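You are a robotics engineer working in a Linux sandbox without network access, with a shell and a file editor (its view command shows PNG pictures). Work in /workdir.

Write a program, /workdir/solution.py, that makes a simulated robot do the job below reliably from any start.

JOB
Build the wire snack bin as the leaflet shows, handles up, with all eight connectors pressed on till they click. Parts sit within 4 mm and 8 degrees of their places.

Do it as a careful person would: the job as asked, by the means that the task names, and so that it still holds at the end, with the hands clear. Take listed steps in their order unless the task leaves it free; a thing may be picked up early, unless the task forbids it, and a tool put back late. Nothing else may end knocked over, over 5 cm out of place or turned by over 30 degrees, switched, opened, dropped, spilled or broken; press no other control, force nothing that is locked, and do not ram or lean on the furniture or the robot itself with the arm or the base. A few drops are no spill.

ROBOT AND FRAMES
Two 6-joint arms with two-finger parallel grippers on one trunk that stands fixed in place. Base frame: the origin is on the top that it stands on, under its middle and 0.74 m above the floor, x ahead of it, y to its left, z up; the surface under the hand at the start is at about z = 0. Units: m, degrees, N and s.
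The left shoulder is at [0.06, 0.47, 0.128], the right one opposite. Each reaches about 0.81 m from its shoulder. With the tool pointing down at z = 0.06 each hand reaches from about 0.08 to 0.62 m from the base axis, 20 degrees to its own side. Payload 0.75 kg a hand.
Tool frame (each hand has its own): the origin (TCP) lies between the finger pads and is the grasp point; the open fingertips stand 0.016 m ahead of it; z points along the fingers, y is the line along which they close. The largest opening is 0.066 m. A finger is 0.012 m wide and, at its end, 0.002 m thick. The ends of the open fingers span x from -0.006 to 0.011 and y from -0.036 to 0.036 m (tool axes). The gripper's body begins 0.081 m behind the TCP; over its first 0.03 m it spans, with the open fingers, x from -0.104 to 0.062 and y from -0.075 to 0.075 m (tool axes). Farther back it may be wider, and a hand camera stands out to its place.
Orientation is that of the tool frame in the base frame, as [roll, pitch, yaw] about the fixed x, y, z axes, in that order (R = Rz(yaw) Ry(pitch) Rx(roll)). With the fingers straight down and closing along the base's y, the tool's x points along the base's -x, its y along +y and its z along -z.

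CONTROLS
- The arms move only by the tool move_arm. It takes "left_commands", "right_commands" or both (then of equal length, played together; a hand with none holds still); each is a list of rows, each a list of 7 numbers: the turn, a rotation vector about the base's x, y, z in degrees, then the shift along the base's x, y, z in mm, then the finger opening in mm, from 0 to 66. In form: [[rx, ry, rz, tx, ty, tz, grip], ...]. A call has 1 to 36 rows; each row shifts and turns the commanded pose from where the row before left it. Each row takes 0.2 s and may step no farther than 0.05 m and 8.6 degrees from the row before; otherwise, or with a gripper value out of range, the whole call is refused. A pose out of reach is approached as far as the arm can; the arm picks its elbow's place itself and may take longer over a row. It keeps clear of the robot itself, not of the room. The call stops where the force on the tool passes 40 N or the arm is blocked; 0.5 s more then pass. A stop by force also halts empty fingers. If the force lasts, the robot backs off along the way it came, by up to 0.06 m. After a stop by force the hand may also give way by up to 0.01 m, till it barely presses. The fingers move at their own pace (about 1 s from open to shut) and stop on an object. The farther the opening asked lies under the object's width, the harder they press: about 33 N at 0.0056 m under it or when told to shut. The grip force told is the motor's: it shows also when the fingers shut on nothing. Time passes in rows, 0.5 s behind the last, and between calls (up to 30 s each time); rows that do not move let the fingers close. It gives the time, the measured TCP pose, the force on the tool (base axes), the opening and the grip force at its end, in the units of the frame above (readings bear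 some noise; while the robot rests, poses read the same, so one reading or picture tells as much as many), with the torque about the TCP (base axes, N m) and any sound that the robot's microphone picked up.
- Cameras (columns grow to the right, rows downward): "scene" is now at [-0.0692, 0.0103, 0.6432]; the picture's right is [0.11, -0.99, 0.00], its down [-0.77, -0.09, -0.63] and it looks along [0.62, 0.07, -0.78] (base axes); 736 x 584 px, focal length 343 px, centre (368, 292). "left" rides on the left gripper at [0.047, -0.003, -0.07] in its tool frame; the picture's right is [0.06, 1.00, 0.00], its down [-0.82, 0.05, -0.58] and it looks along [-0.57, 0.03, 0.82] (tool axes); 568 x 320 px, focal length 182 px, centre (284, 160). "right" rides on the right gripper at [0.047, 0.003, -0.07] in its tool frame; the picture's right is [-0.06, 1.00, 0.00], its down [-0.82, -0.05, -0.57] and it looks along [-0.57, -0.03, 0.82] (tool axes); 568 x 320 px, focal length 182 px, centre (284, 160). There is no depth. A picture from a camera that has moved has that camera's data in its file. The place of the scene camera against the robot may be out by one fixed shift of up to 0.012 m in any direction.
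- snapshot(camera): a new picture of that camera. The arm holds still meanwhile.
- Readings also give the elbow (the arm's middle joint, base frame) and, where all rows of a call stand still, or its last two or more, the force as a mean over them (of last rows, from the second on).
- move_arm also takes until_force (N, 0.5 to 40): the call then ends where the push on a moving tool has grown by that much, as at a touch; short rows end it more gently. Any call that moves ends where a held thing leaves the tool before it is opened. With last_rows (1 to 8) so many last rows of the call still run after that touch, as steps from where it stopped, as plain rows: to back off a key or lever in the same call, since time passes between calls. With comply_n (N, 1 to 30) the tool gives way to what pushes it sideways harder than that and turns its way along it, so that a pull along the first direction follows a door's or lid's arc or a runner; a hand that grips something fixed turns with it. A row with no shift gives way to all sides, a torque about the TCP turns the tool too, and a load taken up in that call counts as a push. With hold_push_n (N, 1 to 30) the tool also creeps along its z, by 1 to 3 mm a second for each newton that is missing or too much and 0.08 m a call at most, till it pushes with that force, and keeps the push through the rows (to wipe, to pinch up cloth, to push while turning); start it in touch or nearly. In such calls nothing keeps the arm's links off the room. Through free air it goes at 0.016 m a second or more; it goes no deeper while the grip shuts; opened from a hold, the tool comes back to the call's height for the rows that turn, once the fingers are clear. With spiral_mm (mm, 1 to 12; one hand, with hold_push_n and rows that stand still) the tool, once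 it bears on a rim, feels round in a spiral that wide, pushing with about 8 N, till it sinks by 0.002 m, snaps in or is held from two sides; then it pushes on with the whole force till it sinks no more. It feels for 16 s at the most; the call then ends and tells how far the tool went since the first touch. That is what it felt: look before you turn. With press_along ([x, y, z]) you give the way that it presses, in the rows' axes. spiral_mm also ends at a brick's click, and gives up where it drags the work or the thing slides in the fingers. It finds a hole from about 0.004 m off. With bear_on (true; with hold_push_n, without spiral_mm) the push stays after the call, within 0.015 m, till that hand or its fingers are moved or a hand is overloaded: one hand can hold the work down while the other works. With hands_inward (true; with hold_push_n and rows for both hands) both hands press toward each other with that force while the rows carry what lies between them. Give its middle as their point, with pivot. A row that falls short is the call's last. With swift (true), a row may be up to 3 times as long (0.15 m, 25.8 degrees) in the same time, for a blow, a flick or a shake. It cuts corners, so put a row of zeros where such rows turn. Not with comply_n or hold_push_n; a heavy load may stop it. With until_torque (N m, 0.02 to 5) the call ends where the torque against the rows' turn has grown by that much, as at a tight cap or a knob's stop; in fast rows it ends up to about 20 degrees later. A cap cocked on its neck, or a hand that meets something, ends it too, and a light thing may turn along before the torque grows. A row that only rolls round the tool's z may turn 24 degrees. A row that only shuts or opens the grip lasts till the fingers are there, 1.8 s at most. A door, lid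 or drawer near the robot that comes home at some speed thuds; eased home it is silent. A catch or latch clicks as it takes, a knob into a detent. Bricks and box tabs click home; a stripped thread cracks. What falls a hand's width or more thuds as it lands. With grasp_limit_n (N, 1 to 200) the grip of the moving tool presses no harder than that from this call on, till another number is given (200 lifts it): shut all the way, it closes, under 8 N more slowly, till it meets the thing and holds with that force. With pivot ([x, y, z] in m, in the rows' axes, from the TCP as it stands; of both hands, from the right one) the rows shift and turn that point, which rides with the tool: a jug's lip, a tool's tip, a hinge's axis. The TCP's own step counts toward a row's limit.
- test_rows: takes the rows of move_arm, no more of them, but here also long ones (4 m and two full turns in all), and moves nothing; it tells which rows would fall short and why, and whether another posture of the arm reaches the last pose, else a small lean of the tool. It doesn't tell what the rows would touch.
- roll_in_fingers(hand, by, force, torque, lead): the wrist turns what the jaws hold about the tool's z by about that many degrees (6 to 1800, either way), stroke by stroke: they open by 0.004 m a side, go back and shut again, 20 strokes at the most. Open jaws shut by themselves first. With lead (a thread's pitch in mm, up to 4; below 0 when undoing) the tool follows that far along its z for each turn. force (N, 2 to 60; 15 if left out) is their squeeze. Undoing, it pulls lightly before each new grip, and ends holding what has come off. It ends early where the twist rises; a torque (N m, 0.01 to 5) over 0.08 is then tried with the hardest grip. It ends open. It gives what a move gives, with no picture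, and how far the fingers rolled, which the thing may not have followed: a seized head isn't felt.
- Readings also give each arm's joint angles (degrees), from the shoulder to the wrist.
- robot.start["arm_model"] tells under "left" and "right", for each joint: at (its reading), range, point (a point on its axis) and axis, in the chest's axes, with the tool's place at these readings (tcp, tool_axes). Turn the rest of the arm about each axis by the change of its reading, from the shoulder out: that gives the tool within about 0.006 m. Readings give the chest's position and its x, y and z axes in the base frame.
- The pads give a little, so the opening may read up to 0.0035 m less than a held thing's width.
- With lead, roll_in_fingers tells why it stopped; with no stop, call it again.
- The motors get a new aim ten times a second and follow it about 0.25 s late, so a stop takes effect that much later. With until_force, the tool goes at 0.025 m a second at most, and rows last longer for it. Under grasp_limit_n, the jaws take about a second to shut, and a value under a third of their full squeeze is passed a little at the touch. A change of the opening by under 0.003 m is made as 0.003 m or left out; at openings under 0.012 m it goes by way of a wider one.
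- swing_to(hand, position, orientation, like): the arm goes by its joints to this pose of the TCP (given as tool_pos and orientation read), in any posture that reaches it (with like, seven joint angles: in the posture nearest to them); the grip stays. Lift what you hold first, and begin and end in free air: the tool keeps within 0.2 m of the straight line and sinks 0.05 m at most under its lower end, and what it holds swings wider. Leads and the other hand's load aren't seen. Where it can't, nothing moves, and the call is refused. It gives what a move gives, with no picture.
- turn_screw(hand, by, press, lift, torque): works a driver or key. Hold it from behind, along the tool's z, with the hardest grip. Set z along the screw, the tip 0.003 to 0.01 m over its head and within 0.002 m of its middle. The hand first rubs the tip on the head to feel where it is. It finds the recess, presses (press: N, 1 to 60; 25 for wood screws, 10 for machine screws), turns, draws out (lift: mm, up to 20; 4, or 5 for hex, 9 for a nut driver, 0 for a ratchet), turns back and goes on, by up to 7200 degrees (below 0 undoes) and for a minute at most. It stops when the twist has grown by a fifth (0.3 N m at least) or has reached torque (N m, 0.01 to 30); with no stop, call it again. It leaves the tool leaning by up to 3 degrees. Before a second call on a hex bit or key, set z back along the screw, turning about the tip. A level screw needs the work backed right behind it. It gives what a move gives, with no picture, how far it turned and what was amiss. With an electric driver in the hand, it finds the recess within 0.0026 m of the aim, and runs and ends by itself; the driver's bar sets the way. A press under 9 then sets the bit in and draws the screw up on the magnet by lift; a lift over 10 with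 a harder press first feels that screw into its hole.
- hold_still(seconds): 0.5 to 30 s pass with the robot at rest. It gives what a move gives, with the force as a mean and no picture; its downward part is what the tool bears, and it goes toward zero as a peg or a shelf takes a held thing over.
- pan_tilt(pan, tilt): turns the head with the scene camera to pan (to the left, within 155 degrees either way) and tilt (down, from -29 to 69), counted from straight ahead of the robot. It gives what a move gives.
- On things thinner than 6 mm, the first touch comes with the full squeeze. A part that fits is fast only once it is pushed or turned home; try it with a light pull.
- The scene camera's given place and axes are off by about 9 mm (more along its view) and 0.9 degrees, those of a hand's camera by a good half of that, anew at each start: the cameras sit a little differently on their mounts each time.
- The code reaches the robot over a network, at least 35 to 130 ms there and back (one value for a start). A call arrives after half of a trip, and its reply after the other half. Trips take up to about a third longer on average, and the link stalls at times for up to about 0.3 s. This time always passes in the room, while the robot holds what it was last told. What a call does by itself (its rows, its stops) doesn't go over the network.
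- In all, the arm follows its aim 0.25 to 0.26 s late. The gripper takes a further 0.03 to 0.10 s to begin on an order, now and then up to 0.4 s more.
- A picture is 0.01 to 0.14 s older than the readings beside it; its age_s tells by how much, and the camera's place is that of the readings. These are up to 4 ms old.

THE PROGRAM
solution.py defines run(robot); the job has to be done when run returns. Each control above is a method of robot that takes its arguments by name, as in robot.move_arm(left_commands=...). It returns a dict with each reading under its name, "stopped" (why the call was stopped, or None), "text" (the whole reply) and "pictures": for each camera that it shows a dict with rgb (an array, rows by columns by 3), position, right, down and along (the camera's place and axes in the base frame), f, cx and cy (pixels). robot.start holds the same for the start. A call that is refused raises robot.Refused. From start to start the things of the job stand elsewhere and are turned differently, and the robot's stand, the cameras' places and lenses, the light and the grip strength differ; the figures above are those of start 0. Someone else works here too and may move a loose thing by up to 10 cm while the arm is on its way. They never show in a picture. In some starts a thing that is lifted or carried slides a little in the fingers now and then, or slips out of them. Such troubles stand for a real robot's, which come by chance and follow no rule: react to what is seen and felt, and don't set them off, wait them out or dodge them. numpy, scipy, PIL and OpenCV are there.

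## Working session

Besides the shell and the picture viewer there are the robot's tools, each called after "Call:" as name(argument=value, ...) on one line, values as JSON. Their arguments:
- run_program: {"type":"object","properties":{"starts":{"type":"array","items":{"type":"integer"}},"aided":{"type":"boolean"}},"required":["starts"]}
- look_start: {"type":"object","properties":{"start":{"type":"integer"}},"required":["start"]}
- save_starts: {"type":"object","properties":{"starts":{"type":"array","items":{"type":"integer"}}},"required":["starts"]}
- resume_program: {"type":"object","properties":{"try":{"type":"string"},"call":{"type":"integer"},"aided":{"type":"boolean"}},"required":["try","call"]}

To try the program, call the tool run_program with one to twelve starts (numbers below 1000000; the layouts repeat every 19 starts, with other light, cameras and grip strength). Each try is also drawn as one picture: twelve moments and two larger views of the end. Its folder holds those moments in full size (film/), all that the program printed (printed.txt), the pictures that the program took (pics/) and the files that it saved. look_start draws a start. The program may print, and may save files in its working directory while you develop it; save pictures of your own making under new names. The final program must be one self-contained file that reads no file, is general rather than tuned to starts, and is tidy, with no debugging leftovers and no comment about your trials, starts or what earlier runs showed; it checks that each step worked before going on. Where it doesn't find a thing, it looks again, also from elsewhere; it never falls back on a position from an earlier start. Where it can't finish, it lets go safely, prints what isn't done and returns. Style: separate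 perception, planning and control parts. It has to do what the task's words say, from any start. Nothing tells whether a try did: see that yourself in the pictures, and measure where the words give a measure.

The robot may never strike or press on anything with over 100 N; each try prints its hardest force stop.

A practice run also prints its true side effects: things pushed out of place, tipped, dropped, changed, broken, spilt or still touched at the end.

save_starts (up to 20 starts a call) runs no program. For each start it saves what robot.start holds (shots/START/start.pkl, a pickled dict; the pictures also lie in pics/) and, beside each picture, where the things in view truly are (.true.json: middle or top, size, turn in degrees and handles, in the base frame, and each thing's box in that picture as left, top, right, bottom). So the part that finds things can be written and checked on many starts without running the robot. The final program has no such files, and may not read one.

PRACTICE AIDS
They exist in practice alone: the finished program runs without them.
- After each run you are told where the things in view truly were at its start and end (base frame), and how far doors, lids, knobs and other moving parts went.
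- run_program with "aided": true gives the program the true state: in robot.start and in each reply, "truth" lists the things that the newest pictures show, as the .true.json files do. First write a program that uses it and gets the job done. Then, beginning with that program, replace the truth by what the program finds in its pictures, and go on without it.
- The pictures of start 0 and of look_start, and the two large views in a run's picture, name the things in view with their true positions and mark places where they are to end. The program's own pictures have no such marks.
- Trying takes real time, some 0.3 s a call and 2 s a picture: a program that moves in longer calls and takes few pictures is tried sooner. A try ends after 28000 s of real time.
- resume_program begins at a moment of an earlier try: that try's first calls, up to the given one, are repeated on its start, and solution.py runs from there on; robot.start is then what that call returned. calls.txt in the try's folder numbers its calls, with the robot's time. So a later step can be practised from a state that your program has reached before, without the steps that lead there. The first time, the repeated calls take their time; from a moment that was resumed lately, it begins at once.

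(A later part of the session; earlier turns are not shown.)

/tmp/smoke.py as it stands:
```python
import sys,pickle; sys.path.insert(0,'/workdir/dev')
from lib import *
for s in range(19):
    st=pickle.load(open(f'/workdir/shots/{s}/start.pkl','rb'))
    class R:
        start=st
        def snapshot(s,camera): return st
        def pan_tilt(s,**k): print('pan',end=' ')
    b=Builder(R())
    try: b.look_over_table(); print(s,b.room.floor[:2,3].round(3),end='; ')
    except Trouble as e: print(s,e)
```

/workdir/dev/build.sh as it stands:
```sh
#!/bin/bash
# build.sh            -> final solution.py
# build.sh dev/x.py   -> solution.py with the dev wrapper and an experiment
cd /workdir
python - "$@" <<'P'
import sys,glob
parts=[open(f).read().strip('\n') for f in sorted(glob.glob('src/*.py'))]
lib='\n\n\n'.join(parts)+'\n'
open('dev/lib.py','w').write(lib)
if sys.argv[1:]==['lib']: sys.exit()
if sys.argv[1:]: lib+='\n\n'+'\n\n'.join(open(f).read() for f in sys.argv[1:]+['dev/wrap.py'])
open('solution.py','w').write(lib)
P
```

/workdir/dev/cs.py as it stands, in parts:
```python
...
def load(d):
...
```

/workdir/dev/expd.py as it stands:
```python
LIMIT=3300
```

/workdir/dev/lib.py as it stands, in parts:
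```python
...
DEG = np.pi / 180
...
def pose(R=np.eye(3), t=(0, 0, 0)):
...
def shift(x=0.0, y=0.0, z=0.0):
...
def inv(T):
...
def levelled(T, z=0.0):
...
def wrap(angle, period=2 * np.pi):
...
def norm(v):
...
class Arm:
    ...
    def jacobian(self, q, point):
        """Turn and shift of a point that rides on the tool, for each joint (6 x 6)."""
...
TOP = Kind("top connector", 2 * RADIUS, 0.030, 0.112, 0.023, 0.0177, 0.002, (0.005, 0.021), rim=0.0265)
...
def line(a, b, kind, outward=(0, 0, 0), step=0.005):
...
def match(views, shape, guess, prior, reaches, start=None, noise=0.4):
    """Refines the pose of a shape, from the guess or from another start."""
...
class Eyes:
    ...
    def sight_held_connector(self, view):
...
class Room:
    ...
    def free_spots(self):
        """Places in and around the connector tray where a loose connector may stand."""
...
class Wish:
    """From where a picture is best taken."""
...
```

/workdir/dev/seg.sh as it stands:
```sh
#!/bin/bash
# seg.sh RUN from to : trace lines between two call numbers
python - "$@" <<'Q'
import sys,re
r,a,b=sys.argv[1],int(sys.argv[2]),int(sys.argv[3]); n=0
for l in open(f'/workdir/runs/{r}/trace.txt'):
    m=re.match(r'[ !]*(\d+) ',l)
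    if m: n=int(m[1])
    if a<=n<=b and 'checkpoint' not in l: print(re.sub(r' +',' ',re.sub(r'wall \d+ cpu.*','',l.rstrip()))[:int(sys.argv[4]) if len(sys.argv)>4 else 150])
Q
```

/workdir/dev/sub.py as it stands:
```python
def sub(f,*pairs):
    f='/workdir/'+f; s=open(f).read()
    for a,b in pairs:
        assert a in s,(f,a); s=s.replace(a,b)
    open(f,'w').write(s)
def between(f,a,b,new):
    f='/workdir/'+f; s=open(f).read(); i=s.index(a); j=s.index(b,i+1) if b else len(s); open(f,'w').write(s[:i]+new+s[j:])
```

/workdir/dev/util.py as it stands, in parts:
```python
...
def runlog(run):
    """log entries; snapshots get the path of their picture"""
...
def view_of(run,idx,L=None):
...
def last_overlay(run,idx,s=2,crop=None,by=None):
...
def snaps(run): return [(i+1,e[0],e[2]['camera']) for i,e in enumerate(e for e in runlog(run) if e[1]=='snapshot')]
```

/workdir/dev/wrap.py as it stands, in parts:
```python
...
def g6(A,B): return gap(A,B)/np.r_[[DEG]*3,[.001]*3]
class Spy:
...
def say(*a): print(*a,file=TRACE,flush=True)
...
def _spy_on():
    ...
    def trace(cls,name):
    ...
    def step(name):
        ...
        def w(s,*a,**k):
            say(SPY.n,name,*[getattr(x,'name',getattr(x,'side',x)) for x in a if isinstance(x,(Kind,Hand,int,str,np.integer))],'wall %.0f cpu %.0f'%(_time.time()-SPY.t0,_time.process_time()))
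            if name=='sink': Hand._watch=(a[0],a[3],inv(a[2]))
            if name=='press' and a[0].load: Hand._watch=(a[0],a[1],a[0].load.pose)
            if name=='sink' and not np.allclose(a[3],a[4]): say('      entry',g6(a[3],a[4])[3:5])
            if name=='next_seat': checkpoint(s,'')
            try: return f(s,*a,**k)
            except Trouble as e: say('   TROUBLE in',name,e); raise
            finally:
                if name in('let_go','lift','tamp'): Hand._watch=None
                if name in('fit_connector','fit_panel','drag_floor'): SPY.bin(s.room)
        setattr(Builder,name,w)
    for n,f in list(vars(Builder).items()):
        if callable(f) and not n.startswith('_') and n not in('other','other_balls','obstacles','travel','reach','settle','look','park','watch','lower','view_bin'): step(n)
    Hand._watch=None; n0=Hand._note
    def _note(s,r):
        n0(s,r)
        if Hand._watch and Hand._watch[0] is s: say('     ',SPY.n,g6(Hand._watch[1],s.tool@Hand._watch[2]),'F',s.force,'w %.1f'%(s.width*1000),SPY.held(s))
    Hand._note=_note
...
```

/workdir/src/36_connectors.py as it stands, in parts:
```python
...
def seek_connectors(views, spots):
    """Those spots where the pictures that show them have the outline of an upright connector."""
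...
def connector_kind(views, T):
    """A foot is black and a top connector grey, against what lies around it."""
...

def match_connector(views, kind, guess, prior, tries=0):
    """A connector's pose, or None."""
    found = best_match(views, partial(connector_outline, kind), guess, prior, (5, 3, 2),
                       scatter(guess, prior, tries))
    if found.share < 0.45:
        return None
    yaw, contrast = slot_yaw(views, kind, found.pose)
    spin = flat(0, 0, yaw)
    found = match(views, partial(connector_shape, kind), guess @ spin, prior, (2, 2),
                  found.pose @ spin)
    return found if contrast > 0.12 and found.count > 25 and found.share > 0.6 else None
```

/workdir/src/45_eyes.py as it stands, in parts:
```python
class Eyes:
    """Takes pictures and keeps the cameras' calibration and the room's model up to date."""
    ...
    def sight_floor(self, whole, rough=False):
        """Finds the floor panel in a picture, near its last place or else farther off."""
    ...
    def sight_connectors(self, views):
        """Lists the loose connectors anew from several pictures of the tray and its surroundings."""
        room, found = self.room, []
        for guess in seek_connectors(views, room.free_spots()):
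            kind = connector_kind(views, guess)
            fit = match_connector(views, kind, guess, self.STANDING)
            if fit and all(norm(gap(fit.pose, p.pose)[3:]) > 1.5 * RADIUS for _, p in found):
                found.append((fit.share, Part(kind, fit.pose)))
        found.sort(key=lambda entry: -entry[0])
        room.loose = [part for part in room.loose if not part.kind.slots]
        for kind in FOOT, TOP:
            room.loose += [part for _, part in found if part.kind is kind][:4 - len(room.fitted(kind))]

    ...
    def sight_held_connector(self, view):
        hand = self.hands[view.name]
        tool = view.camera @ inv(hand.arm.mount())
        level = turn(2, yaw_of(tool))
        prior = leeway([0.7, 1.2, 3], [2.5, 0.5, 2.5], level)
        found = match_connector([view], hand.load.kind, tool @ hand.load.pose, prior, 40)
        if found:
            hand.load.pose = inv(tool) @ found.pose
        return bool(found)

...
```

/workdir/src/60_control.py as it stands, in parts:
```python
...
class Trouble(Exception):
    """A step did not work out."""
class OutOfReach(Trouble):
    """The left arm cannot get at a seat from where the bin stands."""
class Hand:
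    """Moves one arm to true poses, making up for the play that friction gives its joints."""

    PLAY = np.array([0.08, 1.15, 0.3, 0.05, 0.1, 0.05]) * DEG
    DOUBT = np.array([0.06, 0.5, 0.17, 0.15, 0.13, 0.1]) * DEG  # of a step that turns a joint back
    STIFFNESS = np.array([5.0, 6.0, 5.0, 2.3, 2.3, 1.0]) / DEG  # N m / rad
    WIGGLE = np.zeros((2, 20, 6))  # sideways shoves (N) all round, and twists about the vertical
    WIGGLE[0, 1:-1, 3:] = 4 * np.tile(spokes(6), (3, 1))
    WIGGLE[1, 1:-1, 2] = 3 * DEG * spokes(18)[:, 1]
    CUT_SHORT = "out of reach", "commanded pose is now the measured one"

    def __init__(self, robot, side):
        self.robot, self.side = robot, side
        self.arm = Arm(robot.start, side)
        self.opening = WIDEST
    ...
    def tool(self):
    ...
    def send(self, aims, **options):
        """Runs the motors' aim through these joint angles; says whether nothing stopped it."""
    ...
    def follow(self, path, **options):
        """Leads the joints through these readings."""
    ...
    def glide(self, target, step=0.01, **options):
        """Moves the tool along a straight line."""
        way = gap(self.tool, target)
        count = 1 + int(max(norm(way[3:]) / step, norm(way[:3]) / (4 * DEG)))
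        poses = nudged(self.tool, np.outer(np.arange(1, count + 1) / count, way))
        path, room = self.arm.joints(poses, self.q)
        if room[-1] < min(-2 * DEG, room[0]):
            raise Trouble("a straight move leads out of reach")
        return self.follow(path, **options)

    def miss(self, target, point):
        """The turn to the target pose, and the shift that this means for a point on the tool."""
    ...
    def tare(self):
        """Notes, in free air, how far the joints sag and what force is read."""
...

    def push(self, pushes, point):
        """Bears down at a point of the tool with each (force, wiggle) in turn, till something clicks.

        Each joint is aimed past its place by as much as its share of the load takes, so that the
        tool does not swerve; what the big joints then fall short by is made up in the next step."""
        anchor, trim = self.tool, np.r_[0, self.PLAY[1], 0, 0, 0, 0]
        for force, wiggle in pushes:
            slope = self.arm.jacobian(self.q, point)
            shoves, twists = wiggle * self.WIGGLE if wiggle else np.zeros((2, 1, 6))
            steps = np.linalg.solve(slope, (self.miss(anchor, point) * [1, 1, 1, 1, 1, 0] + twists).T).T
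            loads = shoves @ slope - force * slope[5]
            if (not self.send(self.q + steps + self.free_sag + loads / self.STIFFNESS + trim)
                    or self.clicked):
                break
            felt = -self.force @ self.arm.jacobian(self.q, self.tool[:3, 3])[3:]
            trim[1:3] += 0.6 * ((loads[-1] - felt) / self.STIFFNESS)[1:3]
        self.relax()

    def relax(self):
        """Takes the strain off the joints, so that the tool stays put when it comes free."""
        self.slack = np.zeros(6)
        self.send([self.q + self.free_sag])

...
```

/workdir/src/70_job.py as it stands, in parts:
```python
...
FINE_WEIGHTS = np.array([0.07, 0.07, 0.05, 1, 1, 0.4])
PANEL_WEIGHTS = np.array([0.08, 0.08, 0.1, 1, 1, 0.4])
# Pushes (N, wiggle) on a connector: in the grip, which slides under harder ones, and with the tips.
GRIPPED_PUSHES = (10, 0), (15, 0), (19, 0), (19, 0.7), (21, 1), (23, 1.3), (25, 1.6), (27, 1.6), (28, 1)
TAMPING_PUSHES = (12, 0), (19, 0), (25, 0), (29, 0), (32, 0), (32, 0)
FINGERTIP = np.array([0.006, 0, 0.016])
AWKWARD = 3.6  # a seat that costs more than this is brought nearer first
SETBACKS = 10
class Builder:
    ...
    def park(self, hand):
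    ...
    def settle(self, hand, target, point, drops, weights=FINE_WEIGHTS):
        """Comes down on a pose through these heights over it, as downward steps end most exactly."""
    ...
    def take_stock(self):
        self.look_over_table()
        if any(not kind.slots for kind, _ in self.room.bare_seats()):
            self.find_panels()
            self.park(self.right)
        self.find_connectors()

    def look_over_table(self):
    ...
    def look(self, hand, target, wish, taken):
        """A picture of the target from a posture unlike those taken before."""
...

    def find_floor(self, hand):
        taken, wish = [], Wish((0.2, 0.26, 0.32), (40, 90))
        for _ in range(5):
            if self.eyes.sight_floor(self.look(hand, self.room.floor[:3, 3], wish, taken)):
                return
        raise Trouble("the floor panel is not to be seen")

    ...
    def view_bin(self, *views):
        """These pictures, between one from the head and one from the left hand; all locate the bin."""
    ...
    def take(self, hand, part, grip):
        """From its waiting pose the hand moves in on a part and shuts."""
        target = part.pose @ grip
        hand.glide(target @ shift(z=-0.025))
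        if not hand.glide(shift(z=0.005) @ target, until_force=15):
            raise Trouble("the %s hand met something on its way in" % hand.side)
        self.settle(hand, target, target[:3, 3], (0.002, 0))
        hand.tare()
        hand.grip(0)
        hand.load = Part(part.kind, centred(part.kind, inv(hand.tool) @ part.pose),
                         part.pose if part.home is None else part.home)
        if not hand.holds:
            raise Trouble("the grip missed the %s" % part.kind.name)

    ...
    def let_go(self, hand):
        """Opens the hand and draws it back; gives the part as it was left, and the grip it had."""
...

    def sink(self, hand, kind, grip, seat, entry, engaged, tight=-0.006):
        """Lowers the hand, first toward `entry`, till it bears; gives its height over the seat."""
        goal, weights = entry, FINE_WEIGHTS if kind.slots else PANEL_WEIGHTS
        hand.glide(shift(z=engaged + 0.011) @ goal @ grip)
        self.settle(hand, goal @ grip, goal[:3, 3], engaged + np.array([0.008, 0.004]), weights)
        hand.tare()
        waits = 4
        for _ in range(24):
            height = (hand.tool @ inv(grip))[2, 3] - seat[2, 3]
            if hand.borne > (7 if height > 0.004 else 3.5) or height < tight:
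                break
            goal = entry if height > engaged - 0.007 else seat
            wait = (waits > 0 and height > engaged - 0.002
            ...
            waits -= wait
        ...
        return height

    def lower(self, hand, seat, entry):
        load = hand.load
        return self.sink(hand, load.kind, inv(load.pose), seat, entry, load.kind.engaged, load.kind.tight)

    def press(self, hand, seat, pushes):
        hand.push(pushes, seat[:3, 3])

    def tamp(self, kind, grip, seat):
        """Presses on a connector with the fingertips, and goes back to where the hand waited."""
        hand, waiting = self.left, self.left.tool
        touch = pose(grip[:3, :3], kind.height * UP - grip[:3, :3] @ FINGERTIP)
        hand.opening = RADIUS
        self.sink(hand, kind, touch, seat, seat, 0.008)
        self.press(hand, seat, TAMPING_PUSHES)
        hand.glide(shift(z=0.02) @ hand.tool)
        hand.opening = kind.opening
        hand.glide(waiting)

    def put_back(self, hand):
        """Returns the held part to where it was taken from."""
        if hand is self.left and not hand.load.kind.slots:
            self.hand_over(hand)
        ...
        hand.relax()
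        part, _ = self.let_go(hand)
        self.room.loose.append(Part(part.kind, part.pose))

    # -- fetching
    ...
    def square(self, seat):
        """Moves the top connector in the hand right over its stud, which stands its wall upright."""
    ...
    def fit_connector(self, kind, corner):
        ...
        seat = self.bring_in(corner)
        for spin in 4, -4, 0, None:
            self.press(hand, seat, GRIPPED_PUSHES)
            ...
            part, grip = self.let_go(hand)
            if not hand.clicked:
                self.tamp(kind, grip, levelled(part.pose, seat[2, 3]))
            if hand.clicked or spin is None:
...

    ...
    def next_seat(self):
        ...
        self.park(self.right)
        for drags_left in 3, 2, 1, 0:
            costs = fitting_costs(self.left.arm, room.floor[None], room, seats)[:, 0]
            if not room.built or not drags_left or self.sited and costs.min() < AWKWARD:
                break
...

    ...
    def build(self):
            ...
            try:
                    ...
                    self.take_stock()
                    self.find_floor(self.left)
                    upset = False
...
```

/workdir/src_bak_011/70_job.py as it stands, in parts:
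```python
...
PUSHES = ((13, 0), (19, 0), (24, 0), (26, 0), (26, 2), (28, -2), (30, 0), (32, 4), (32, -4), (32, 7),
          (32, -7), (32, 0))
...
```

```bash
cd /workdir; cat > dev/t_push.py <<'E'
import sys,re,glob,numpy as np
for run in sorted(sum([glob.glob('/workdir/runs/%s*'%a) for a in sys.argv[2:]],[])):
    L=open(run+'/trace.txt').read().split('\n'); kind=None; o=None
    for l in L:
        m=re.match(r'(\d+) (\w+) ?(.*)',l)
        if m and m[2] in('fit_connector','fit_panel','next_seat','clear_hands'):
            if o: print(run[-11:].replace('_start','.'),' '.join(o))
            o=[m[1]] if m[2]=='fit_connector' and sys.argv[1] in m[3] else None; on=False
        if o is None: continue
        if m:
            if m[2] in('press','square'): o+=[prev] if not on else []
            on=m[2] in('press','square')
            if m[2] in('tamp','square','line_up') : o.append(m[2][0].upper())
        r=re.match(r' +(\d+) \[(.*)\] F \[(.*)\] w \S+ ?(.*)',l)
        if r:
            prev=r[4].replace('-0','0')
            if on:
                t=prev if prev not in o else ''
                o.append('%.0f'%np.fromstring(r[3],sep=' ')[2]); o+=[t] if t else []
        if 'heard: snap' in l: o.append('*')
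E
python dev/t_push.py foot 015 | sed 's/ (/(/g' | cut -c1-230; dev/brief.sh 015_start39 | cut -c1-200
```

```text
015.22 41 L(0 1 z8 t2 y1) 8(0 1 z6 t2 y1) 12(0 1 z4 t2 y1) 17 * 17(0 0 z0 t0 y0) 2
015.22 94 L(0 0 z8 t2 y0) 6 12(0 0 z6 t2 y2) 19(0 0 z4 t2 y0) * 15(0 0 z0 t1 y0) -3
015.22 118 L(-1 2 z8 t4 y-2) 7(-1 2 z6 t4 y-2) 13(-1 2 z4 t4 y-2) 18 16(-1 1 z2 t5 y0) * 22(-1 1 z0 t0 y-2) 3
015.22 142 L(0 0 z8 t1 y-2) 9(0 0 z6 t1 y-2) 14 19(0 0 z6 t2 y-2) 15(-1 0 z4 t3 y-2) * 17(0 0 z0 t1 y-1) 2(-1 0 z0 t1 y-1)
015.23 42 L(0 1 z8 t1 y2) 8(0 1 z6 t1 y2) 14 16(0 1 z4 t1 y2) 14(0 0 z4 t1 y2) * 16(0 0 z0 t1 y0) 3
015.23 81 L(1 0 z8 t1 y1) 9(1 0 z6 t1 y1) 16(1 0 z4 t1 y1) 16(1 0 z4 t0 y1) * 15(1 0 z0 t2 y0) 4(1 0 z0 t1 y0)
015.23 104 L(0 -1 z8 t1 y0) 6(0 -1 z6 t1 y0) 12(0 -1 z4 t1 y0) * 14(0 -1 z0 t1 y0) -2
015.23 128 L(2 1 z8 t2 y0) 8(0 1 z6 t1 y0) 16(0 1 z4 t2 y0) 19(-1 2 z2 t4 y0) * 14(1 1 z0 t0 y0) 5
015.39 48 L(-1 0 z8 t0 y2) 7(-1 0 z6 t0 y2) 12 16(-1 0 z4 t0 y2) 15(-1 0 z2 t1 y2) * 25(1 0 z0 t0 y1) 4
015.39 102 L(0 0 z8 t0 y0) 7(0 0 z6 t0 y0) 14(0 0 z4 t0 y0) 17 * 13(0 0 z0 t1 y-2) 4
015.39 125 L(-1 1 z8 t3 y-2) 8(-1 1 z6 t4 y-2) 13(0 1 z6 t4 y-2) 19(0 1 z4 t4 y-2) * 20(-1 1 z2 t4 y-1) -2(1 0 z2 t4 y0)
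015.39 148
015.39 163 L(1 2 z8 t1 y-1) 7(1 1 z6 t3 y0) 18(1 1 z4 t3 y0) 16 * 19(1 1 z0 t3 y-1) -2(1 1 z0 t2 y0)
015.43 45 L(0 0 z8 t0 y0) 8(0 1 z6 t0 y0) 14 17(0 1 z4 t0 y0) * 19(0 1 z0 t0 y-1) 4
015.43 83 L(0 1 z8 t0 y2) 7(0 1 z6 t0 y2) 13 16(0 1 z4 t0 y2) 14(0 1 z2 t1 y0) * 18(1 1 z0 t0 y-2) 0
015.43 107 L(0 0 z8 t1 y1) 7(0 0 z6 t1 y1) 13(0 0 z6 t1 y2) 15(0 0 z4 t1 y1) 17(0 1 z4 t1 y0) * 20(0 1 z0 t3 y0) 5
015.43 131 L(-1 0 z8 t3 y0) 14(-1 0 z4 t3 y0) 16 16 13 * 14(-1 0 z0 t3 y0) 2
015.44 41 L(0 1 z8 t2 y0) 8(0 1 z6 t3 y0) 15(0 1 z4 t3 y-1) * 15(0 1 z0 t3 y0) 6
015.44 92 L(-1 1 z8 t3 y1) 7(-1 1 z6 t3 y1) 13 18(-1 1 z4 t3 y1) 17(-1 1 z2 t3 y0) * 18(0 0 z0 t1 y0) -2
015.44 116 L(1 0 z8 t1 y0) 6(0 0 z6 t0 y0) 12 17(0 0 z4 t0 y0) * 14(0 0 z0 t0 y-1) -2
015.44 139 L(0 1 z8 t1 y0) 7(0 1 z6 t1 y0) 13 19(0 1 z4 t1 y0) * 14(0 1 z0 t1 y0) 0
015.45 41 L(0 0 z8 t0 y2) 7(0 0 z8 t0 y1) 12(0 0 z6 t0 y1) 15 15(0 0 z4 t0 y1) * 16(-1 0 z0 t1 y0) 2(0 0 z0 t1 y0)
015.45 80 L(-1 1 z8 t1 y-2) 8(-1 1 z6 t1 y-2) 12 15 18(-2 1 z4 t4 y0) 16(-2 1 z2 t6 y0) * 17(-1 1 z2 t3 y0) 3(-1 1 z0 t3 y0)
015.45 105 L(0 -1 z8 t1 y1) 7(0 -1 z6 t1 y1) 14(0 -1 z4 t1 y1) 17 * 18(0 -1 z0 t0 y0) 1(0 -1 z0 t0 y1)
015.45 128 L(1 0 z8 t0 y0) 7(0 0 z6 t1 y0) 17(0 0 z4 t0 y0) * 14(0 0 z0 t0 y0) -0
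015.46 43 L(1 -1 z8 t1 y-1) 6 9(0 -1 z6 t1 y-1) 14(0 -1 z4 t1 y-1) 14(0 0 z2 t0 y-1) * 21(1 1 z0 t0 y-1) -2(1 0 z0 t0 y-1)
015.46 102 L(0 1 z8 t0 y0) 6(0 1 z6 t0 y0) 12(0 1 z6 t1 y0) 16(0 1 z4 t1 y0) 14(0 1 z2 t2 y0) * 20(0 1 z0 t0 y0) 5
015.46 126 L(0 0 z8 t1 y2) 7(0 0 z6 t1 y2) 11 15 20(0 0 z4 t1 y2) 18(0 1 z2 t0 y0) * 21(0 0 z0 t0 y0) -0
015.46 151 L(0 0 z8 t1 y1) 8(0 0 z6 t1 y1) 15(-1 0 z4 t1 y1) 18 * 19(0 0 z0 t0 y0) -2(-1 0 z0 t0 y0)
015.48 42 L L(1 -1 z6 t4 y0) 6 12 17(1 -1 z4 t4 y0) * 15(0 -1 z0 t3 y0) -2(0 0 z0 t3 y0)
015.48 110 L(0 -1 z8 t3 y0) 6(0 -1 z6 t3 y0) 12(1 -1 z6 t3 y0) 17(1 -1 z4 t3 y0) * 14(0 -1 z0 t1 y0) 1(0 0 z0 t1 y0)
015.48 133 L(-1 1 z8 t0 y-1) 9(-1 1 z6 t0 y-1) 13 17(-1 1 z4 t0 y-1) * 17(0 1 z0 t1 y-1) -2(1 -1 z0 t1 y0)
015.48 156 L(1 1 z10 t3 y0) 7(0 1 z6 t3 y0) 16(0 1 z4 t4 y0) 15(0 1 z4 t5 y0) 16(0 1 z2 t5 y0) * 23(0 0 z0 t2 y0) 0
find_panels find_connectors 
48 foot 1: take line_up press <snap> 
72 drag : take find_floor 
87 drag : take find_floor 
102 drag : 
102 foot 2: take line_up press <snap> 
125 foot 3: take line_up press <snap> 
148 foot 0: 
   TROUBLE in fetch_connector no foot connector is to be seen
 
148 clea : find_panels find_connectors find_floor 
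163 foot 0: take line_up -floorleft#45 press <snap>
   BIN [-0.  -9.   3.4] f[-110 -76 24 y-1 t0] f[-111 74 24 y-2 t0] f[109 76 24 y0 t2] f[110 -74 25 y0 t3]
```

```bash
cd /workdir && for s in 22 23 39 43 44 45 46 48; do grep BIN runs/015_start$s/trace.txt | tail -1; done; for s in 22 23 39 44 45 48; do grep BIN runs/014_start$s/trace.txt | tail -1 | grep -o 'f\[[^]]*\]' | tr '\n' ' '; echo; done; dev/seg.sh 015_start39 28 48 | grep -v sight_f; dev/seg.sh 015_start48 42 70 | cut -c1-120
```

```text
   BIN [ 0.7 -5.5  3.8] f[-110 -75 24 y0 t1] f[-110 76 24 y-2 t0] f[110 -76 24 y-2 t0] f[110 74 24 y-1 t1]
   BIN [-0.   0.1  4. ] f[-109 -76 24 y0 t0] f[-112 74 24 y2 t2] f[109 76 24 y-1 t1] f[111 -74 24 y1 t1]
   BIN [-0.  -9.   3.4] f[-110 -76 24 y-1 t0] f[-111 74 24 y-2 t0] f[109 76 24 y0 t2] f[110 -74 25 y0 t3]
   BIN [ 0.9 -1.3  5.3] f[-110 -74 24 y0 t2] f[-110 76 24 y-2 t0] f[109 -75 24 y0 t3] f[110 75 24 y-3 t0]
   BIN [-0.3  5.3 -0.2] f[-110 -76 24 y0 t1] f[-110 74 24 y-2 t0] f[109 75 24 y0 t1] f[110 -75 24 y-1 t0]
   BIN [-0.1 -2.5  2.2] f[-110 -75 24 y0 t0] f[-111 75 24 y2 t1] f[109 75 25 y1 t3] f[110 -75 24 y1 t0]
   BIN [ 0.   6.2 -0.2] f[-110 76 24 y2 t0] f[-111 -74 24 y0 t0] f[109 -75 24 y0 t0] f[110 75 24 y-1 t0]
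   BIN [-0.3  0.   2.8] f[-109 -76 25 y-2 t1] f[-110 74 24 y1 t1] f[110 -74 24 y0 t0] f[110 75 24 y0 t2]
f[-110 -75 24 y1 t0] f[-110 74 24 y-2 t0] f[110 -74 24 y0 t0] f[110 76 24 y1 t0] 
f[-110 -76 24 y0 t0] f[-111 74 24 y2 t0] f[109 75 24 y0 t0] f[110 -75 24 y1 t1] 
f[-109 75 24 y-2 t0] f[-110 -74 24 y-1 t0] f[110 -75 24 y0 t1] f[110 74 24 y-1 t0] 
f[-109 76 24 y-2 t0] f[-110 -74 24 y-1 t0] f[110 -76 24 y-1 t1] f[110 73 24 y-1 t2] 
f[-110 -75 24 y0 t0] f[-110 76 24 y1 t0] f[110 -76 24 y-1 t0] f[111 75 24 y-2 t0] 
f[-110 -75 24 y-1 t0] f[-110 74 24 y0 t0] f[110 -74 24 y-1 t0] f[110 75 24 y0 t1] 
30 take_stock 
30 look_over_table 
31 find_panels 
 35 sight_panels None
36 find_connectors 
 42 sight_connectors None
 44 sight_connectors None
 46 sight_connectors None
 48 sight_connectors None
48 build 
48 next_seat 
48 fit_connector foot connector 1 
48 fetch_connector foot connector 
 42 sight_connectors None
42 build 
42 next_seat 
42 fit_connector foot connector 2 
42 fetch_connector foot connector 
 44 sight_connector left#20 True [ 0.02 -0.09 -1.04 0.22 0.22 0.19]
44 take left 
49 lift left 
50 bring_in 2 
50 line_up 2 
 53 sight_floor scene#21 True [0.01 0.18 0.15] cost 65 n 1
 53 sight_floor left#22 True [ 0.01 -0.02 -0.33] cost 69 n 1
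 53 sight_held_connector left#22 False [0. 0. 0. 0. 0. 0.]
53 sink left foot connector 
 54 [-0.17 -0.02 -0.32 -0.44 -1.92 21.34] F [-4.3 3.4 0.6] w 34.8 (2 -2 z20 t0 y0)
 55 [-0.14 -0.04 0.02 0.64 -0.95 19.95] F [-2. 1.6 0.1] w 34.8 (3 -1 z20 t0 y0)
 56 [ 0.53 0.42 0.31 0.68 0.4 12.98] F [-5.3 4.3 -0.4] w 34.8 (3 0 z12 t1 y0)
 57 [ 0.5 0.42 0.44 1.25 0.4 11.75] F [-1.7 2.1 -0.1] w 34.8 (3 0 z12 t1 y2)
 58 [ 0.54 0.5 0.5 0.95 0.32 10.47] F [-4.6 4. 0.2] w 34.8 (3 0 z10 t1 y2)
 59 [ 0.55 0.51 0.51 1.09 0.06 10.47] F [-2.1 2. 4.2] w 34.8 (3 0 z10 t1 y2)
 60 [ 0.48 0.73 -0.05 1.35 -0.29 10.28] F [-5.7 5.7 5.6] w 34.8 (4 -1 z10 t1 y0)
 61 [ 0.51 0.75 -0.03 1.24 -0.19 10.37] F [-2.6 1.8 5.7] w 34.8 (4 0 z10 t1 y0)
 62 [ 0.45 0.7 -0.05 1.54 -0.48 10.38] F [ 0.4 -0.4 11.3] w 34.8 (4 0 z10 t1 y0)
 63 [ 0.27 0.51 -0.15 2.01 -1.01 10.8 ] F [ 4.7 -4.8 4.2] w 34.8 (4 0 z10 t0 y0)
63 lift left 
 64 [ 0.62 0.68 -0.06 2.3 -0.15 22.05] F [-1.1 1.1 -2.2] w 34.8 (4 0 z22 t1 y0)
64 line_up 2 
 67 sight_floor scene#23 True [-0.03 0.02 0.05] cost 70 n 2
 67 sight_floor left#24 True [0.01 0.03 0.05] cost 70 n 2
 67 sight_held_connector left#24 False [0. 0. 0. 0. 0. 0.]
67 sink left foot connector 
 68 [-0.04 -0.11 -0.09 -0.25 0.23 22.37] F [ 0.4 -1.5 1.7] w 34.8 (2 1 z22 t0 y0)
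 69 [ 0.22 0.12 -0.05 -0.79 0.57 15.82] F [-2.6 1.7 -0.4] w 34.8 (1 1 z16 t0 y0)
 70 [ 0.58 0.5 -0.06 -2.05 0.85 11.44] F [-5. 4.7 -0.3] w 34.8 (0 2 z10 t1 y0)
```

```bash
cd /workdir && grep -c "sight_held_connector.*False" runs/015*/trace.txt; cat > /tmp/g.py <<'E'
import sys,re; sys.path.insert(0,'/workdir/dev')
from util import *
out=[]
for run in sorted(glob.glob('/workdir/runs/015*')):
    for m in re.finditer(r'sight_held_connector left#(\d+) False',open(run+'/trace.txt').read()):
        im=last_overlay(run.split('/')[-1],int(m[1]),3,(214,70,354,200)); out.append((255*(im/255.)**.6).astype('uint8'))
out=out[:6]; out+=[out[0]*0]*(-len(out)%3)
cv2.imwrite('/tmp/a.png',np.vstack([np.hstack(out[i:i+3]) for i in range(0,len(out),3)])[...,::-1])
E
python /tmp/g.py; cat dev/t_heldc.py
```

```text
runs/015_start22/trace.txt:0
runs/015_start23/trace.txt:0
runs/015_start39/trace.txt:0
runs/015_start43/trace.txt:0
runs/015_start44/trace.txt:3
runs/015_start45/trace.txt:0
runs/015_start46/trace.txt:1
runs/015_start48/trace.txt:3
import sys,pickle,re; sys.path.insert(0,'/workdir/dev')
from util import *
rows=[]
for run in sys.argv[1:]:
    L=runlog(run); T=open(f'runs/{run}/trace.txt').read().split('\n')
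    snapsL=[e for e in L if e[1]=='snapshot']
    for i,l in enumerate(T):
        m=re.match(r' *(\d+) sight_held_connector left#(\d+) (\w+) \[(.*)\]',l)
        if not m: continue
        idx=int(m[2]); d=[e[3] for e in L if e[1]=='view' and e[2]==idx][-1]; truth=snapsL[idx-1][3]['truth']
        name,held=d['load']['left']; kind=FOOT if 'foot' in name else TOP
        corr=np.array(m[4].split(),float)*np.r_[[DEG]*3,[.001]*3]
        B=d['tool']['left']@held; A=d['tool']['left']@nudged(held,corr)
        fl=[t for t in truth if 'floor' in t['name']]; cs=[t for t in truth if name in t['name']]
        if not fl or not cs: continue
        F=flat(*fl[0]['centre'][:2],fl[0]['yaw']*DEG)
        if abs(wrap(yaw_of(F)-yaw_of(d['floor'])))>np.pi/2: F=F@flat(0,0,np.pi)
        mid=lambda X:place(inv(d['floor'])@X,np.array([[0,0,kind.height/2]]))[0]
        c=min(cs,key=lambda t:norm(place(inv(F),np.array([t['centre']]))[0]-mid(B))); p=place(inv(F),np.array([c['centre']]))[0]
        ye=lambda X:wrap(yaw_of(X)-yaw_of(d['floor'])-(c['yaw']*DEG-yaw_of(F)),np.pi/2)/DEG
        j=next(k for k in range(i,len(T)) if re.match(r'\d+ (press|lift|line_up|clear)',T[k])); k=next(k for k in range(j,len(T)) if 'let_go' in T[k] or k==len(T)-1)
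        last=re.findall(r'\[(.*?)\]',T[j-1]); ok=any('snap' in x for x in T[i:k])
        rows.append((kind is FOOT,m[3]=='True',c['tilt']-lean_of(B)/DEG,c['tilt']-lean_of(A)/DEG,ye(B),ye(A),*(mid(B)-p)*1000,*(mid(A)-p)*1000))
        if kind is FOOT: print(run[-2:],m[1],m[3][0],'tilt true %d bef %.1f aft %.1f'%(c['tilt'],lean_of(B)/DEG,lean_of(A)/DEG),'yaw %.1f %.1f'%(ye(B),ye(A)),'pos',((mid(B)-p)*1000).round(1),((mid(A)-p)*1000).round(1),'| end',np.array(last[0].split(),float).round(1) if last else '','OK' if ok else 'stuck')
R=np.array(rows,float)
for f in 1,0: print('foot' if f else 'top','rms',np.sqrt((R[(R[:,0]==f)&(R[:,1]==1),2:]**2).mean(0)).round(2))
```

View /tmp/a.png

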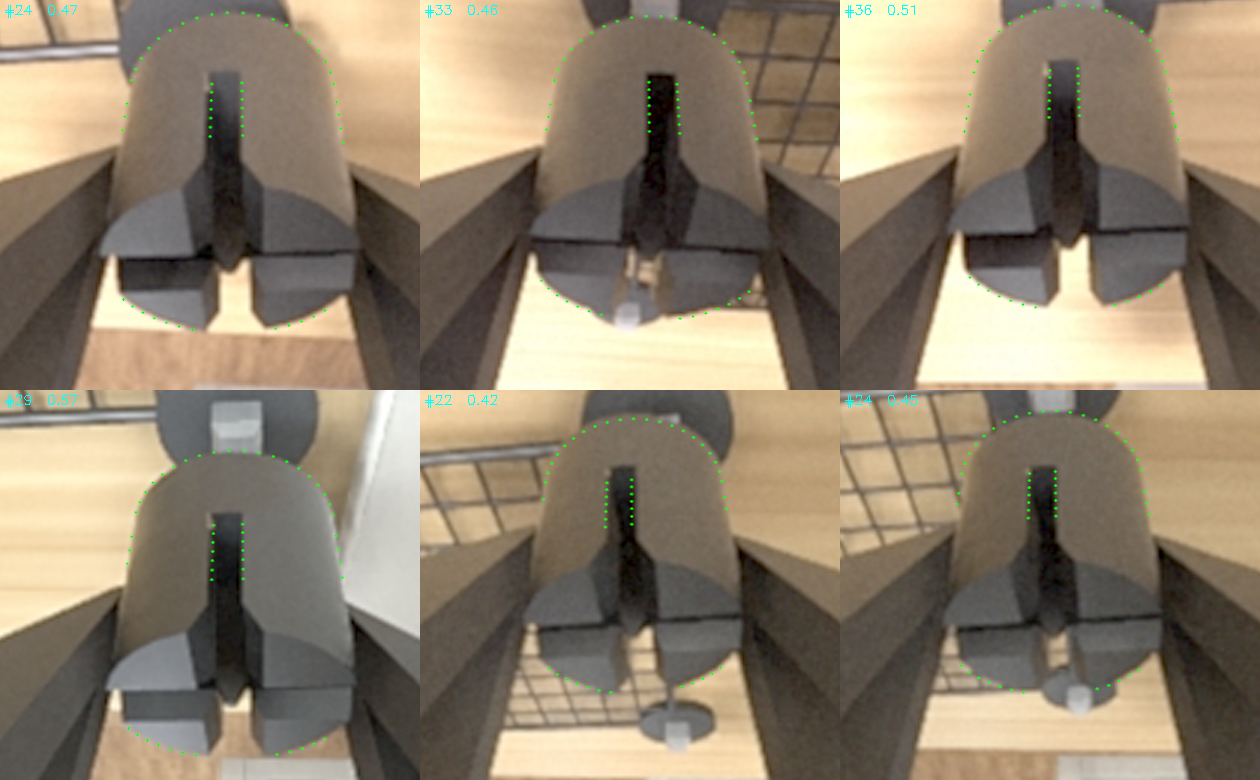

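```bash
cd /workdir && cat > /tmp/e5.py <<'E'
import sys; sys.path.insert(0,'/workdir/dev')
from sub import *
sub('src/36_connectors.py',
('prior, tries=0):','prior, tries=0, enough=0.6):'),
('found.share < 0.45:','found.share < 0.75 * enough:'),
('found.count > 25 and found.share > 0.6 else','found.count > 40 * enough and found.share > enough else'))
sub('src/45_eyes.py',('tool @ hand.load.pose, prior, 40)','tool @ hand.load.pose, prior, 40, 0.38)'))
E
python /tmp/e5.py; dev/build.sh lib; cat > /tmp/g.py <<'E'
import sys,re; sys.path.insert(0,'/workdir/dev')
from util import *
run='015_start39'; L=runlog(run); b=pickle.load(open(f'/workdir/runs/{run}/ck_48.pkl','rb'))
print([(p.kind.name[0],(p.pose[:3,3]*1000).round()) for p in b.room.loose if p.kind.slots])
idx=[i for i,n,c in snaps(run) if 36<n<=48]; views=[view_of(run,i,L) for i in idx]
for k in (3,6):
  for g in seek_connectors(views[:k],b.room.free_spots()):
    kind=connector_kind(views[:k],g); f=match_connector(views[:k],kind,g,Eyes.STANDING,0,.1)
    print(k,(g[:3,3]*1000).round(),kind.name[0],f and (round(f.share,2),f.count))
cv2.imwrite('/tmp/a.png',np.vstack([np.hstack([v.rgb for v in views[i:i+2]]) for i in (0,2,4)])[...,::-1])
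E
python /tmp/g.py
```

```text
[('f', array([567., 382.,   5.])), ('f', array([564., 462.,   5.])), ('f', array([633., 408.,   5.])), ('t', array([430., 457.,   6.])), ('t', array([332., 373.,   1.])), ('t', array([504., 482.,   5.])), ('t', array([347., 456.,   1.]))]
3 [569. 382.   4.] f (np.float64(0.71), 165)
3 [431. 457.   4.] t (np.float64(0.84), 156)
3 [638. 409.   4.] f (np.float64(0.75), 156)
3 [332. 373.   0.] t (np.float64(0.85), 162)
3 [506. 484.   4.] t (np.float64(0.77), 224)
3 [563. 460.   4.] f (np.float64(0.72), 134)
3 [347. 457.   0.] t (np.float64(0.81), 121)
3 [626. 475.   4.] f (np.float64(0.54), 90)
3 [653. 442.   4.] t (np.float64(0.4), 77)
3 [614. 505.   4.] t (np.float64(0.34), 60)
3 [647. 292.   0.] t None
3 [281. 304.   0.] t None
3 [653. 646.   0.] t None
3 [617. 442.   4.] t (np.float64(0.37), 76)
3 [248. 340.   0.] t None
3 [680. 175.   0.] t None
3 [554. 550.   0.] t None
3 [563. 295.   0.] t None
3 [650. 232.   0.] t None
3 [698. 442.   0.] t (np.float64(0.31), 61)
6 [332. 373.   0.] t (np.float64(0.74), 363)
6 [431. 457.   4.] t (np.float64(0.75), 294)
6 [569. 382.   4.] f (np.float64(0.78), 323)
6 [347. 457.   0.] t (np.float64(0.71), 311)
6 [506. 484.   4.] t (np.float64(0.74), 393)
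6 [566. 463.   4.] f (np.float64(0.71), 296)
6 [638. 409.   4.] f (np.float64(0.69), 297)
6 [626. 475.   4.] f (np.float64(0.58), 231)
6 [254. 340.   0.] t None
6 [626. 562.   0.] t None
6 [710. 667.   0.] t None
6 [281. 304.   0.] t None
6 [416. 328.   4.] t None
6 [647. 289.   0.] t None
6 [638. 622.   0.] t None
6 [533. 550.   0.] t (np.float64(0.18), 54)
6 [641. 511.   4.] t (np.float64(0.32), 144)
6 [650. 583.   0.] t None
6 [434. 280.   0.] t None
6 [563. 292.   0.] t None[ WARN:0@9.378] global loadsave.cpp:1063 imwrite_ Unsupported depth image for selected encoder is fallbacked to CV_8U.
```

View /tmp/a.png

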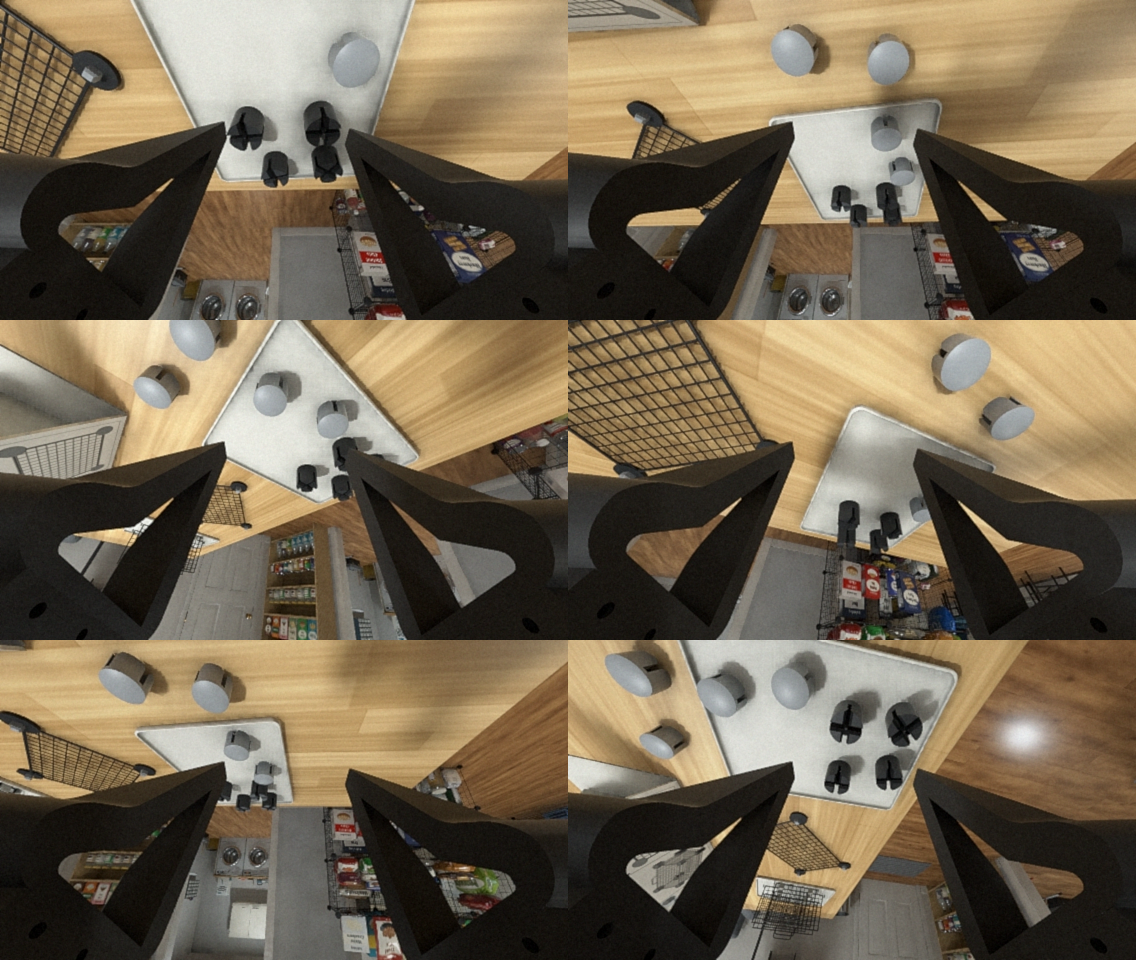

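```bash
cd /workdir && cat > /tmp/e6.py <<'E'
import sys; sys.path.insert(0,'/workdir/dev')
from sub import *
sub('src/45_eyes.py',('match_connector(views, kind, guess, self.STANDING)','match_connector(views, kind, guess, self.STANDING, enough=0.5)'))
between('src/60_control.py','    def push(self','    def relax(self','''    def push(self, point):
        """Bears down ever harder at a point of the tool, with a growing wiggle, till it clicks.

        Each joint is aimed past its place by as much as its share of the load takes, so that the
        tool does not swerve; what the big joints then fall short by is made up in the next step."""
        anchor, trim = self.tool, np.r_[0, self.PLAY[1], 0, 0, 0, 0]
        for force, wiggle in self.PUSHES:
            slope, last = self.arm.jacobian(self.q, point), self.clicked
            if last:
                anchor, force, wiggle = self.tool, max(force, 19), 0
            shoves, twists = wiggle * self.WIGGLE if wiggle else np.zeros((2, 1, 6))
            steps = (self.miss(anchor, point) * [1, 1, 1, 1, 1, 0] + twists) @ inv(slope).T
            loads = shoves @ slope - force * slope[5]
            if not self.send(self.q + steps + self.free_sag + loads / self.STIFFNESS + trim) or last:
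                break
            felt = -self.force @ self.arm.jacobian(self.q, self.tool[:3, 3])[3:]
            trim[1:3] += 0.6 * ((loads[-1] - felt) / self.STIFFNESS)[1:3]
        self.relax()

''')
sub('src/60_control.py',
('''    WIGGLE = np''','''    PUSHES = (10, 0), (15, 0), (19, 0), (19, 0.7), (21, 1), (23, 1.3), (25, 1.6), (27, 1.6), (28, 1)
    WIGGLE = np'''),
('''        """Moves the tool along a straight line."""''','''        """Moves the tool along a straight line, as far as it can; says whether it got there."""'''),
('''        if room[-1] < min(-2 * DEG, room[0]):
            raise Trouble("a straight move leads out of reach")
        return self.follow(path, **options)
''','''        reached = np.logical_and.accumulate(room >= min(-2 * DEG, room[0] - DEG))
        return self.follow(path[reached], **options) and reached.all()
'''))
between('src/70_job.py','# Pushes (N, wiggle)','AWKWARD =','')
between('src/70_job.py','    def press(self','    def put_back(self','')
between('src/70_job.py','    def sink(self','    def put_back(self','''    def lower(self, hand, seat, entry):
        """Lowers the held part, first toward `entry`, till it bears; gives its height over the seat."""
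        kind, grip = hand.load.kind, inv(hand.load.pose)
        goal, weights = entry, FINE_WEIGHTS if kind.slots else PANEL_WEIGHTS
        if not hand.glide(shift(z=kind.engaged + 0.011) @ goal @ grip):
            raise OutOfReach("the %s hand cannot lower the %s" % (hand.side, kind.name))
        self.settle(hand, goal @ grip, goal[:3, 3], kind.engaged + np.array([0.008, 0.004]), weights)
        hand.tare()
        waits = 4
        for _ in range(24):
            height = (hand.tool @ inv(grip))[2, 3] - seat[2, 3]
            if hand.borne > (7 if height > 0.004 else 3.5) or height < kind.tight:
                break
            goal = entry if height > kind.engaged - 0.007 else seat
            wait = (waits > 0 and height > kind.engaged - 0.002
                    and norm((weights * hand.miss(goal @ grip, goal[:3, 3]))[:5]) > 0.0015)
            waits -= wait
            self.settle(hand, goal @ grip, goal[:3, 3], [height - (0.0005 if wait else 0.004)], weights)
        return height

''')
between('src/70_job.py','        for spin in 4, -4, 0, None:','        if not hand.clicked:\n            self.doubts','''        for grips_left in 2, 1, 0:
            hand.push(seat[:3, 3])
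            if hand.clicked and kind is TOP:
                self.square(seat)
            part, grip = self.let_go(hand)
            if hand.clicked or not grips_left:
                break
            part.pose = levelled(part.pose, seat[2, 3] + 0.003)
            self.take(hand, part, grip)
''')
sub('src/70_job.py',
('''        hand.glide(target @ shift(z=-0.025))
        if not hand.glide(shift(z=0.005) @ target, until_force=15):
''','''        if not (hand.glide(target @ shift(z=-0.025))
                and hand.glide(shift(z=0.005) @ target, until_force=15)):
'''),
('''            self.let_go(hand)
            self.find_floor(hand)
''','''            self.let_go(hand)
            self.view_bin()
'''),
('''        self.park(self.right)
        for drags_left in 3, 2, 1, 0:
''','''        for drags_left in 3, 2, 1, 0:
            self.park(self.right)
'''),
('''    def find_floor(self, hand):
        taken, wish = [], Wish((0.2, 0.26, 0.32), (40, 90))
        for _ in range(5):
            if self.eyes.sight_floor(self.look(hand, self.room.floor[:3, 3], wish, taken)):
                return
''','''    def find_floor(self, *hands):
        wish = Wish((0.2, 0.26, 0.32), (40, 90))
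        for hand in hands:
            taken = []
            for _ in range(4):
                if self.eyes.sight_floor(self.look(hand, self.room.floor[:3, 3], wish, taken)):
                    return
'''),
('self.find_floor(self.left)','self.find_floor(self.left, self.right)'))
sub('dev/wrap.py',
("""            if name=='sink': Hand._watch=(a[0],a[3],inv(a[2]))
            if name=='press' and a[0].load: Hand._watch=(a[0],a[1],a[0].load.pose)
            if name=='sink' and not np.allclose(a[3],a[4]): say('      entry',g6(a[3],a[4])[3:5])
""","""            if name=='lower': Hand._watch=(a[0],a[1],a[0].load.pose)
            if name=='lower' and not np.allclose(a[1],a[2]): say('      entry',g6(a[1],a[2])[3:5])
"""),
("'watch','lower','view_bin'","'watch','view_bin'"),
("""    Hand._watch=None; n0""","""    p1=Hand.push
    def push(s,*a): say(SPY.n,'press'); return p1(s,*a)
    Hand.push=push
    Hand._watch=None; n0"""))
E
python /tmp/e6.py; grep -n "def send" -A22 src/60_control.py | head -14; grep -n "def follow" -A11 src/60_control.py
```

```text
66:    def send(self, aims, **options):
67-        """Runs the motors' aim through these joint angles; says whether nothing stopped it."""
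68-        chain = [self.aim]
69-        for aim in np.clip(aims, *(self.arm.limits + [DEG, -DEG]).T):
70-            poses = self.arm.chain(np.linspace(chain[-1], aim, 9))[0]
71-            pace = 8 * gap(poses[:-1], poses[1:])
72-            count = 1 + int(max(norm(pace[:, :3]).max() / (7 * DEG), norm(pace[:, 3:]).max() / 0.04,
73-                                abs(aim - chain[-1]).max() / (6 * DEG)))
74-            chain.extend(np.linspace(chain[-1], aim, count + 1)[1:])
75-        for first in range(0, len(chain) - 1, 36):
76-            part = np.array(chain[first:first + 37])
77-            poses = self.arm.chain(part)[0]
78-            steps = gap(poses[:-1], poses[1:])
79-            rows = np.c_[steps[:, :3] / DEG, steps[:, 3:] * 1000,
90:    def follow(self, path, **options):
91-        """Leads the joints through these readings."""
92-        aims, last, sag = [], self.q, self.sag
93-        for q in path:
94-            slack = np.where(abs(q - last) > 0.01 * DEG, np.sign(q - last), self.slack)
95-            if (slack != self.slack).any() and abs(q - last).max() > 2 * DEG:
96-                aims.append(last + sag + slack * self.PLAY)
97-            aims.append(q + sag + slack * self.PLAY)
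98-            last, self.slack = q, slack
99-        return self.send(aims, **options)
100-
101-    def glide(self, target, step=0.01, **options):
```

```bash
cd /workdir && dev/build.sh dev/expd.py && python -c "import solution" && python /tmp/smoke.py | cut -c1-200
```

```text
0 [0.514 0.074]; 1 [0.498 0.099]; 2 [0.463 0.07 ]; 3 [0.54  0.121]; 4 [ 0.54  -0.005]; 5 [0.509 0.13 ]; 6 [0.517 0.085]; 7 [0.509 0.14 ]; 8 [0.5   0.097]; 9 [0.482 0.151]; 10 [ 0.625 -0.016]; 11 [0.49
```

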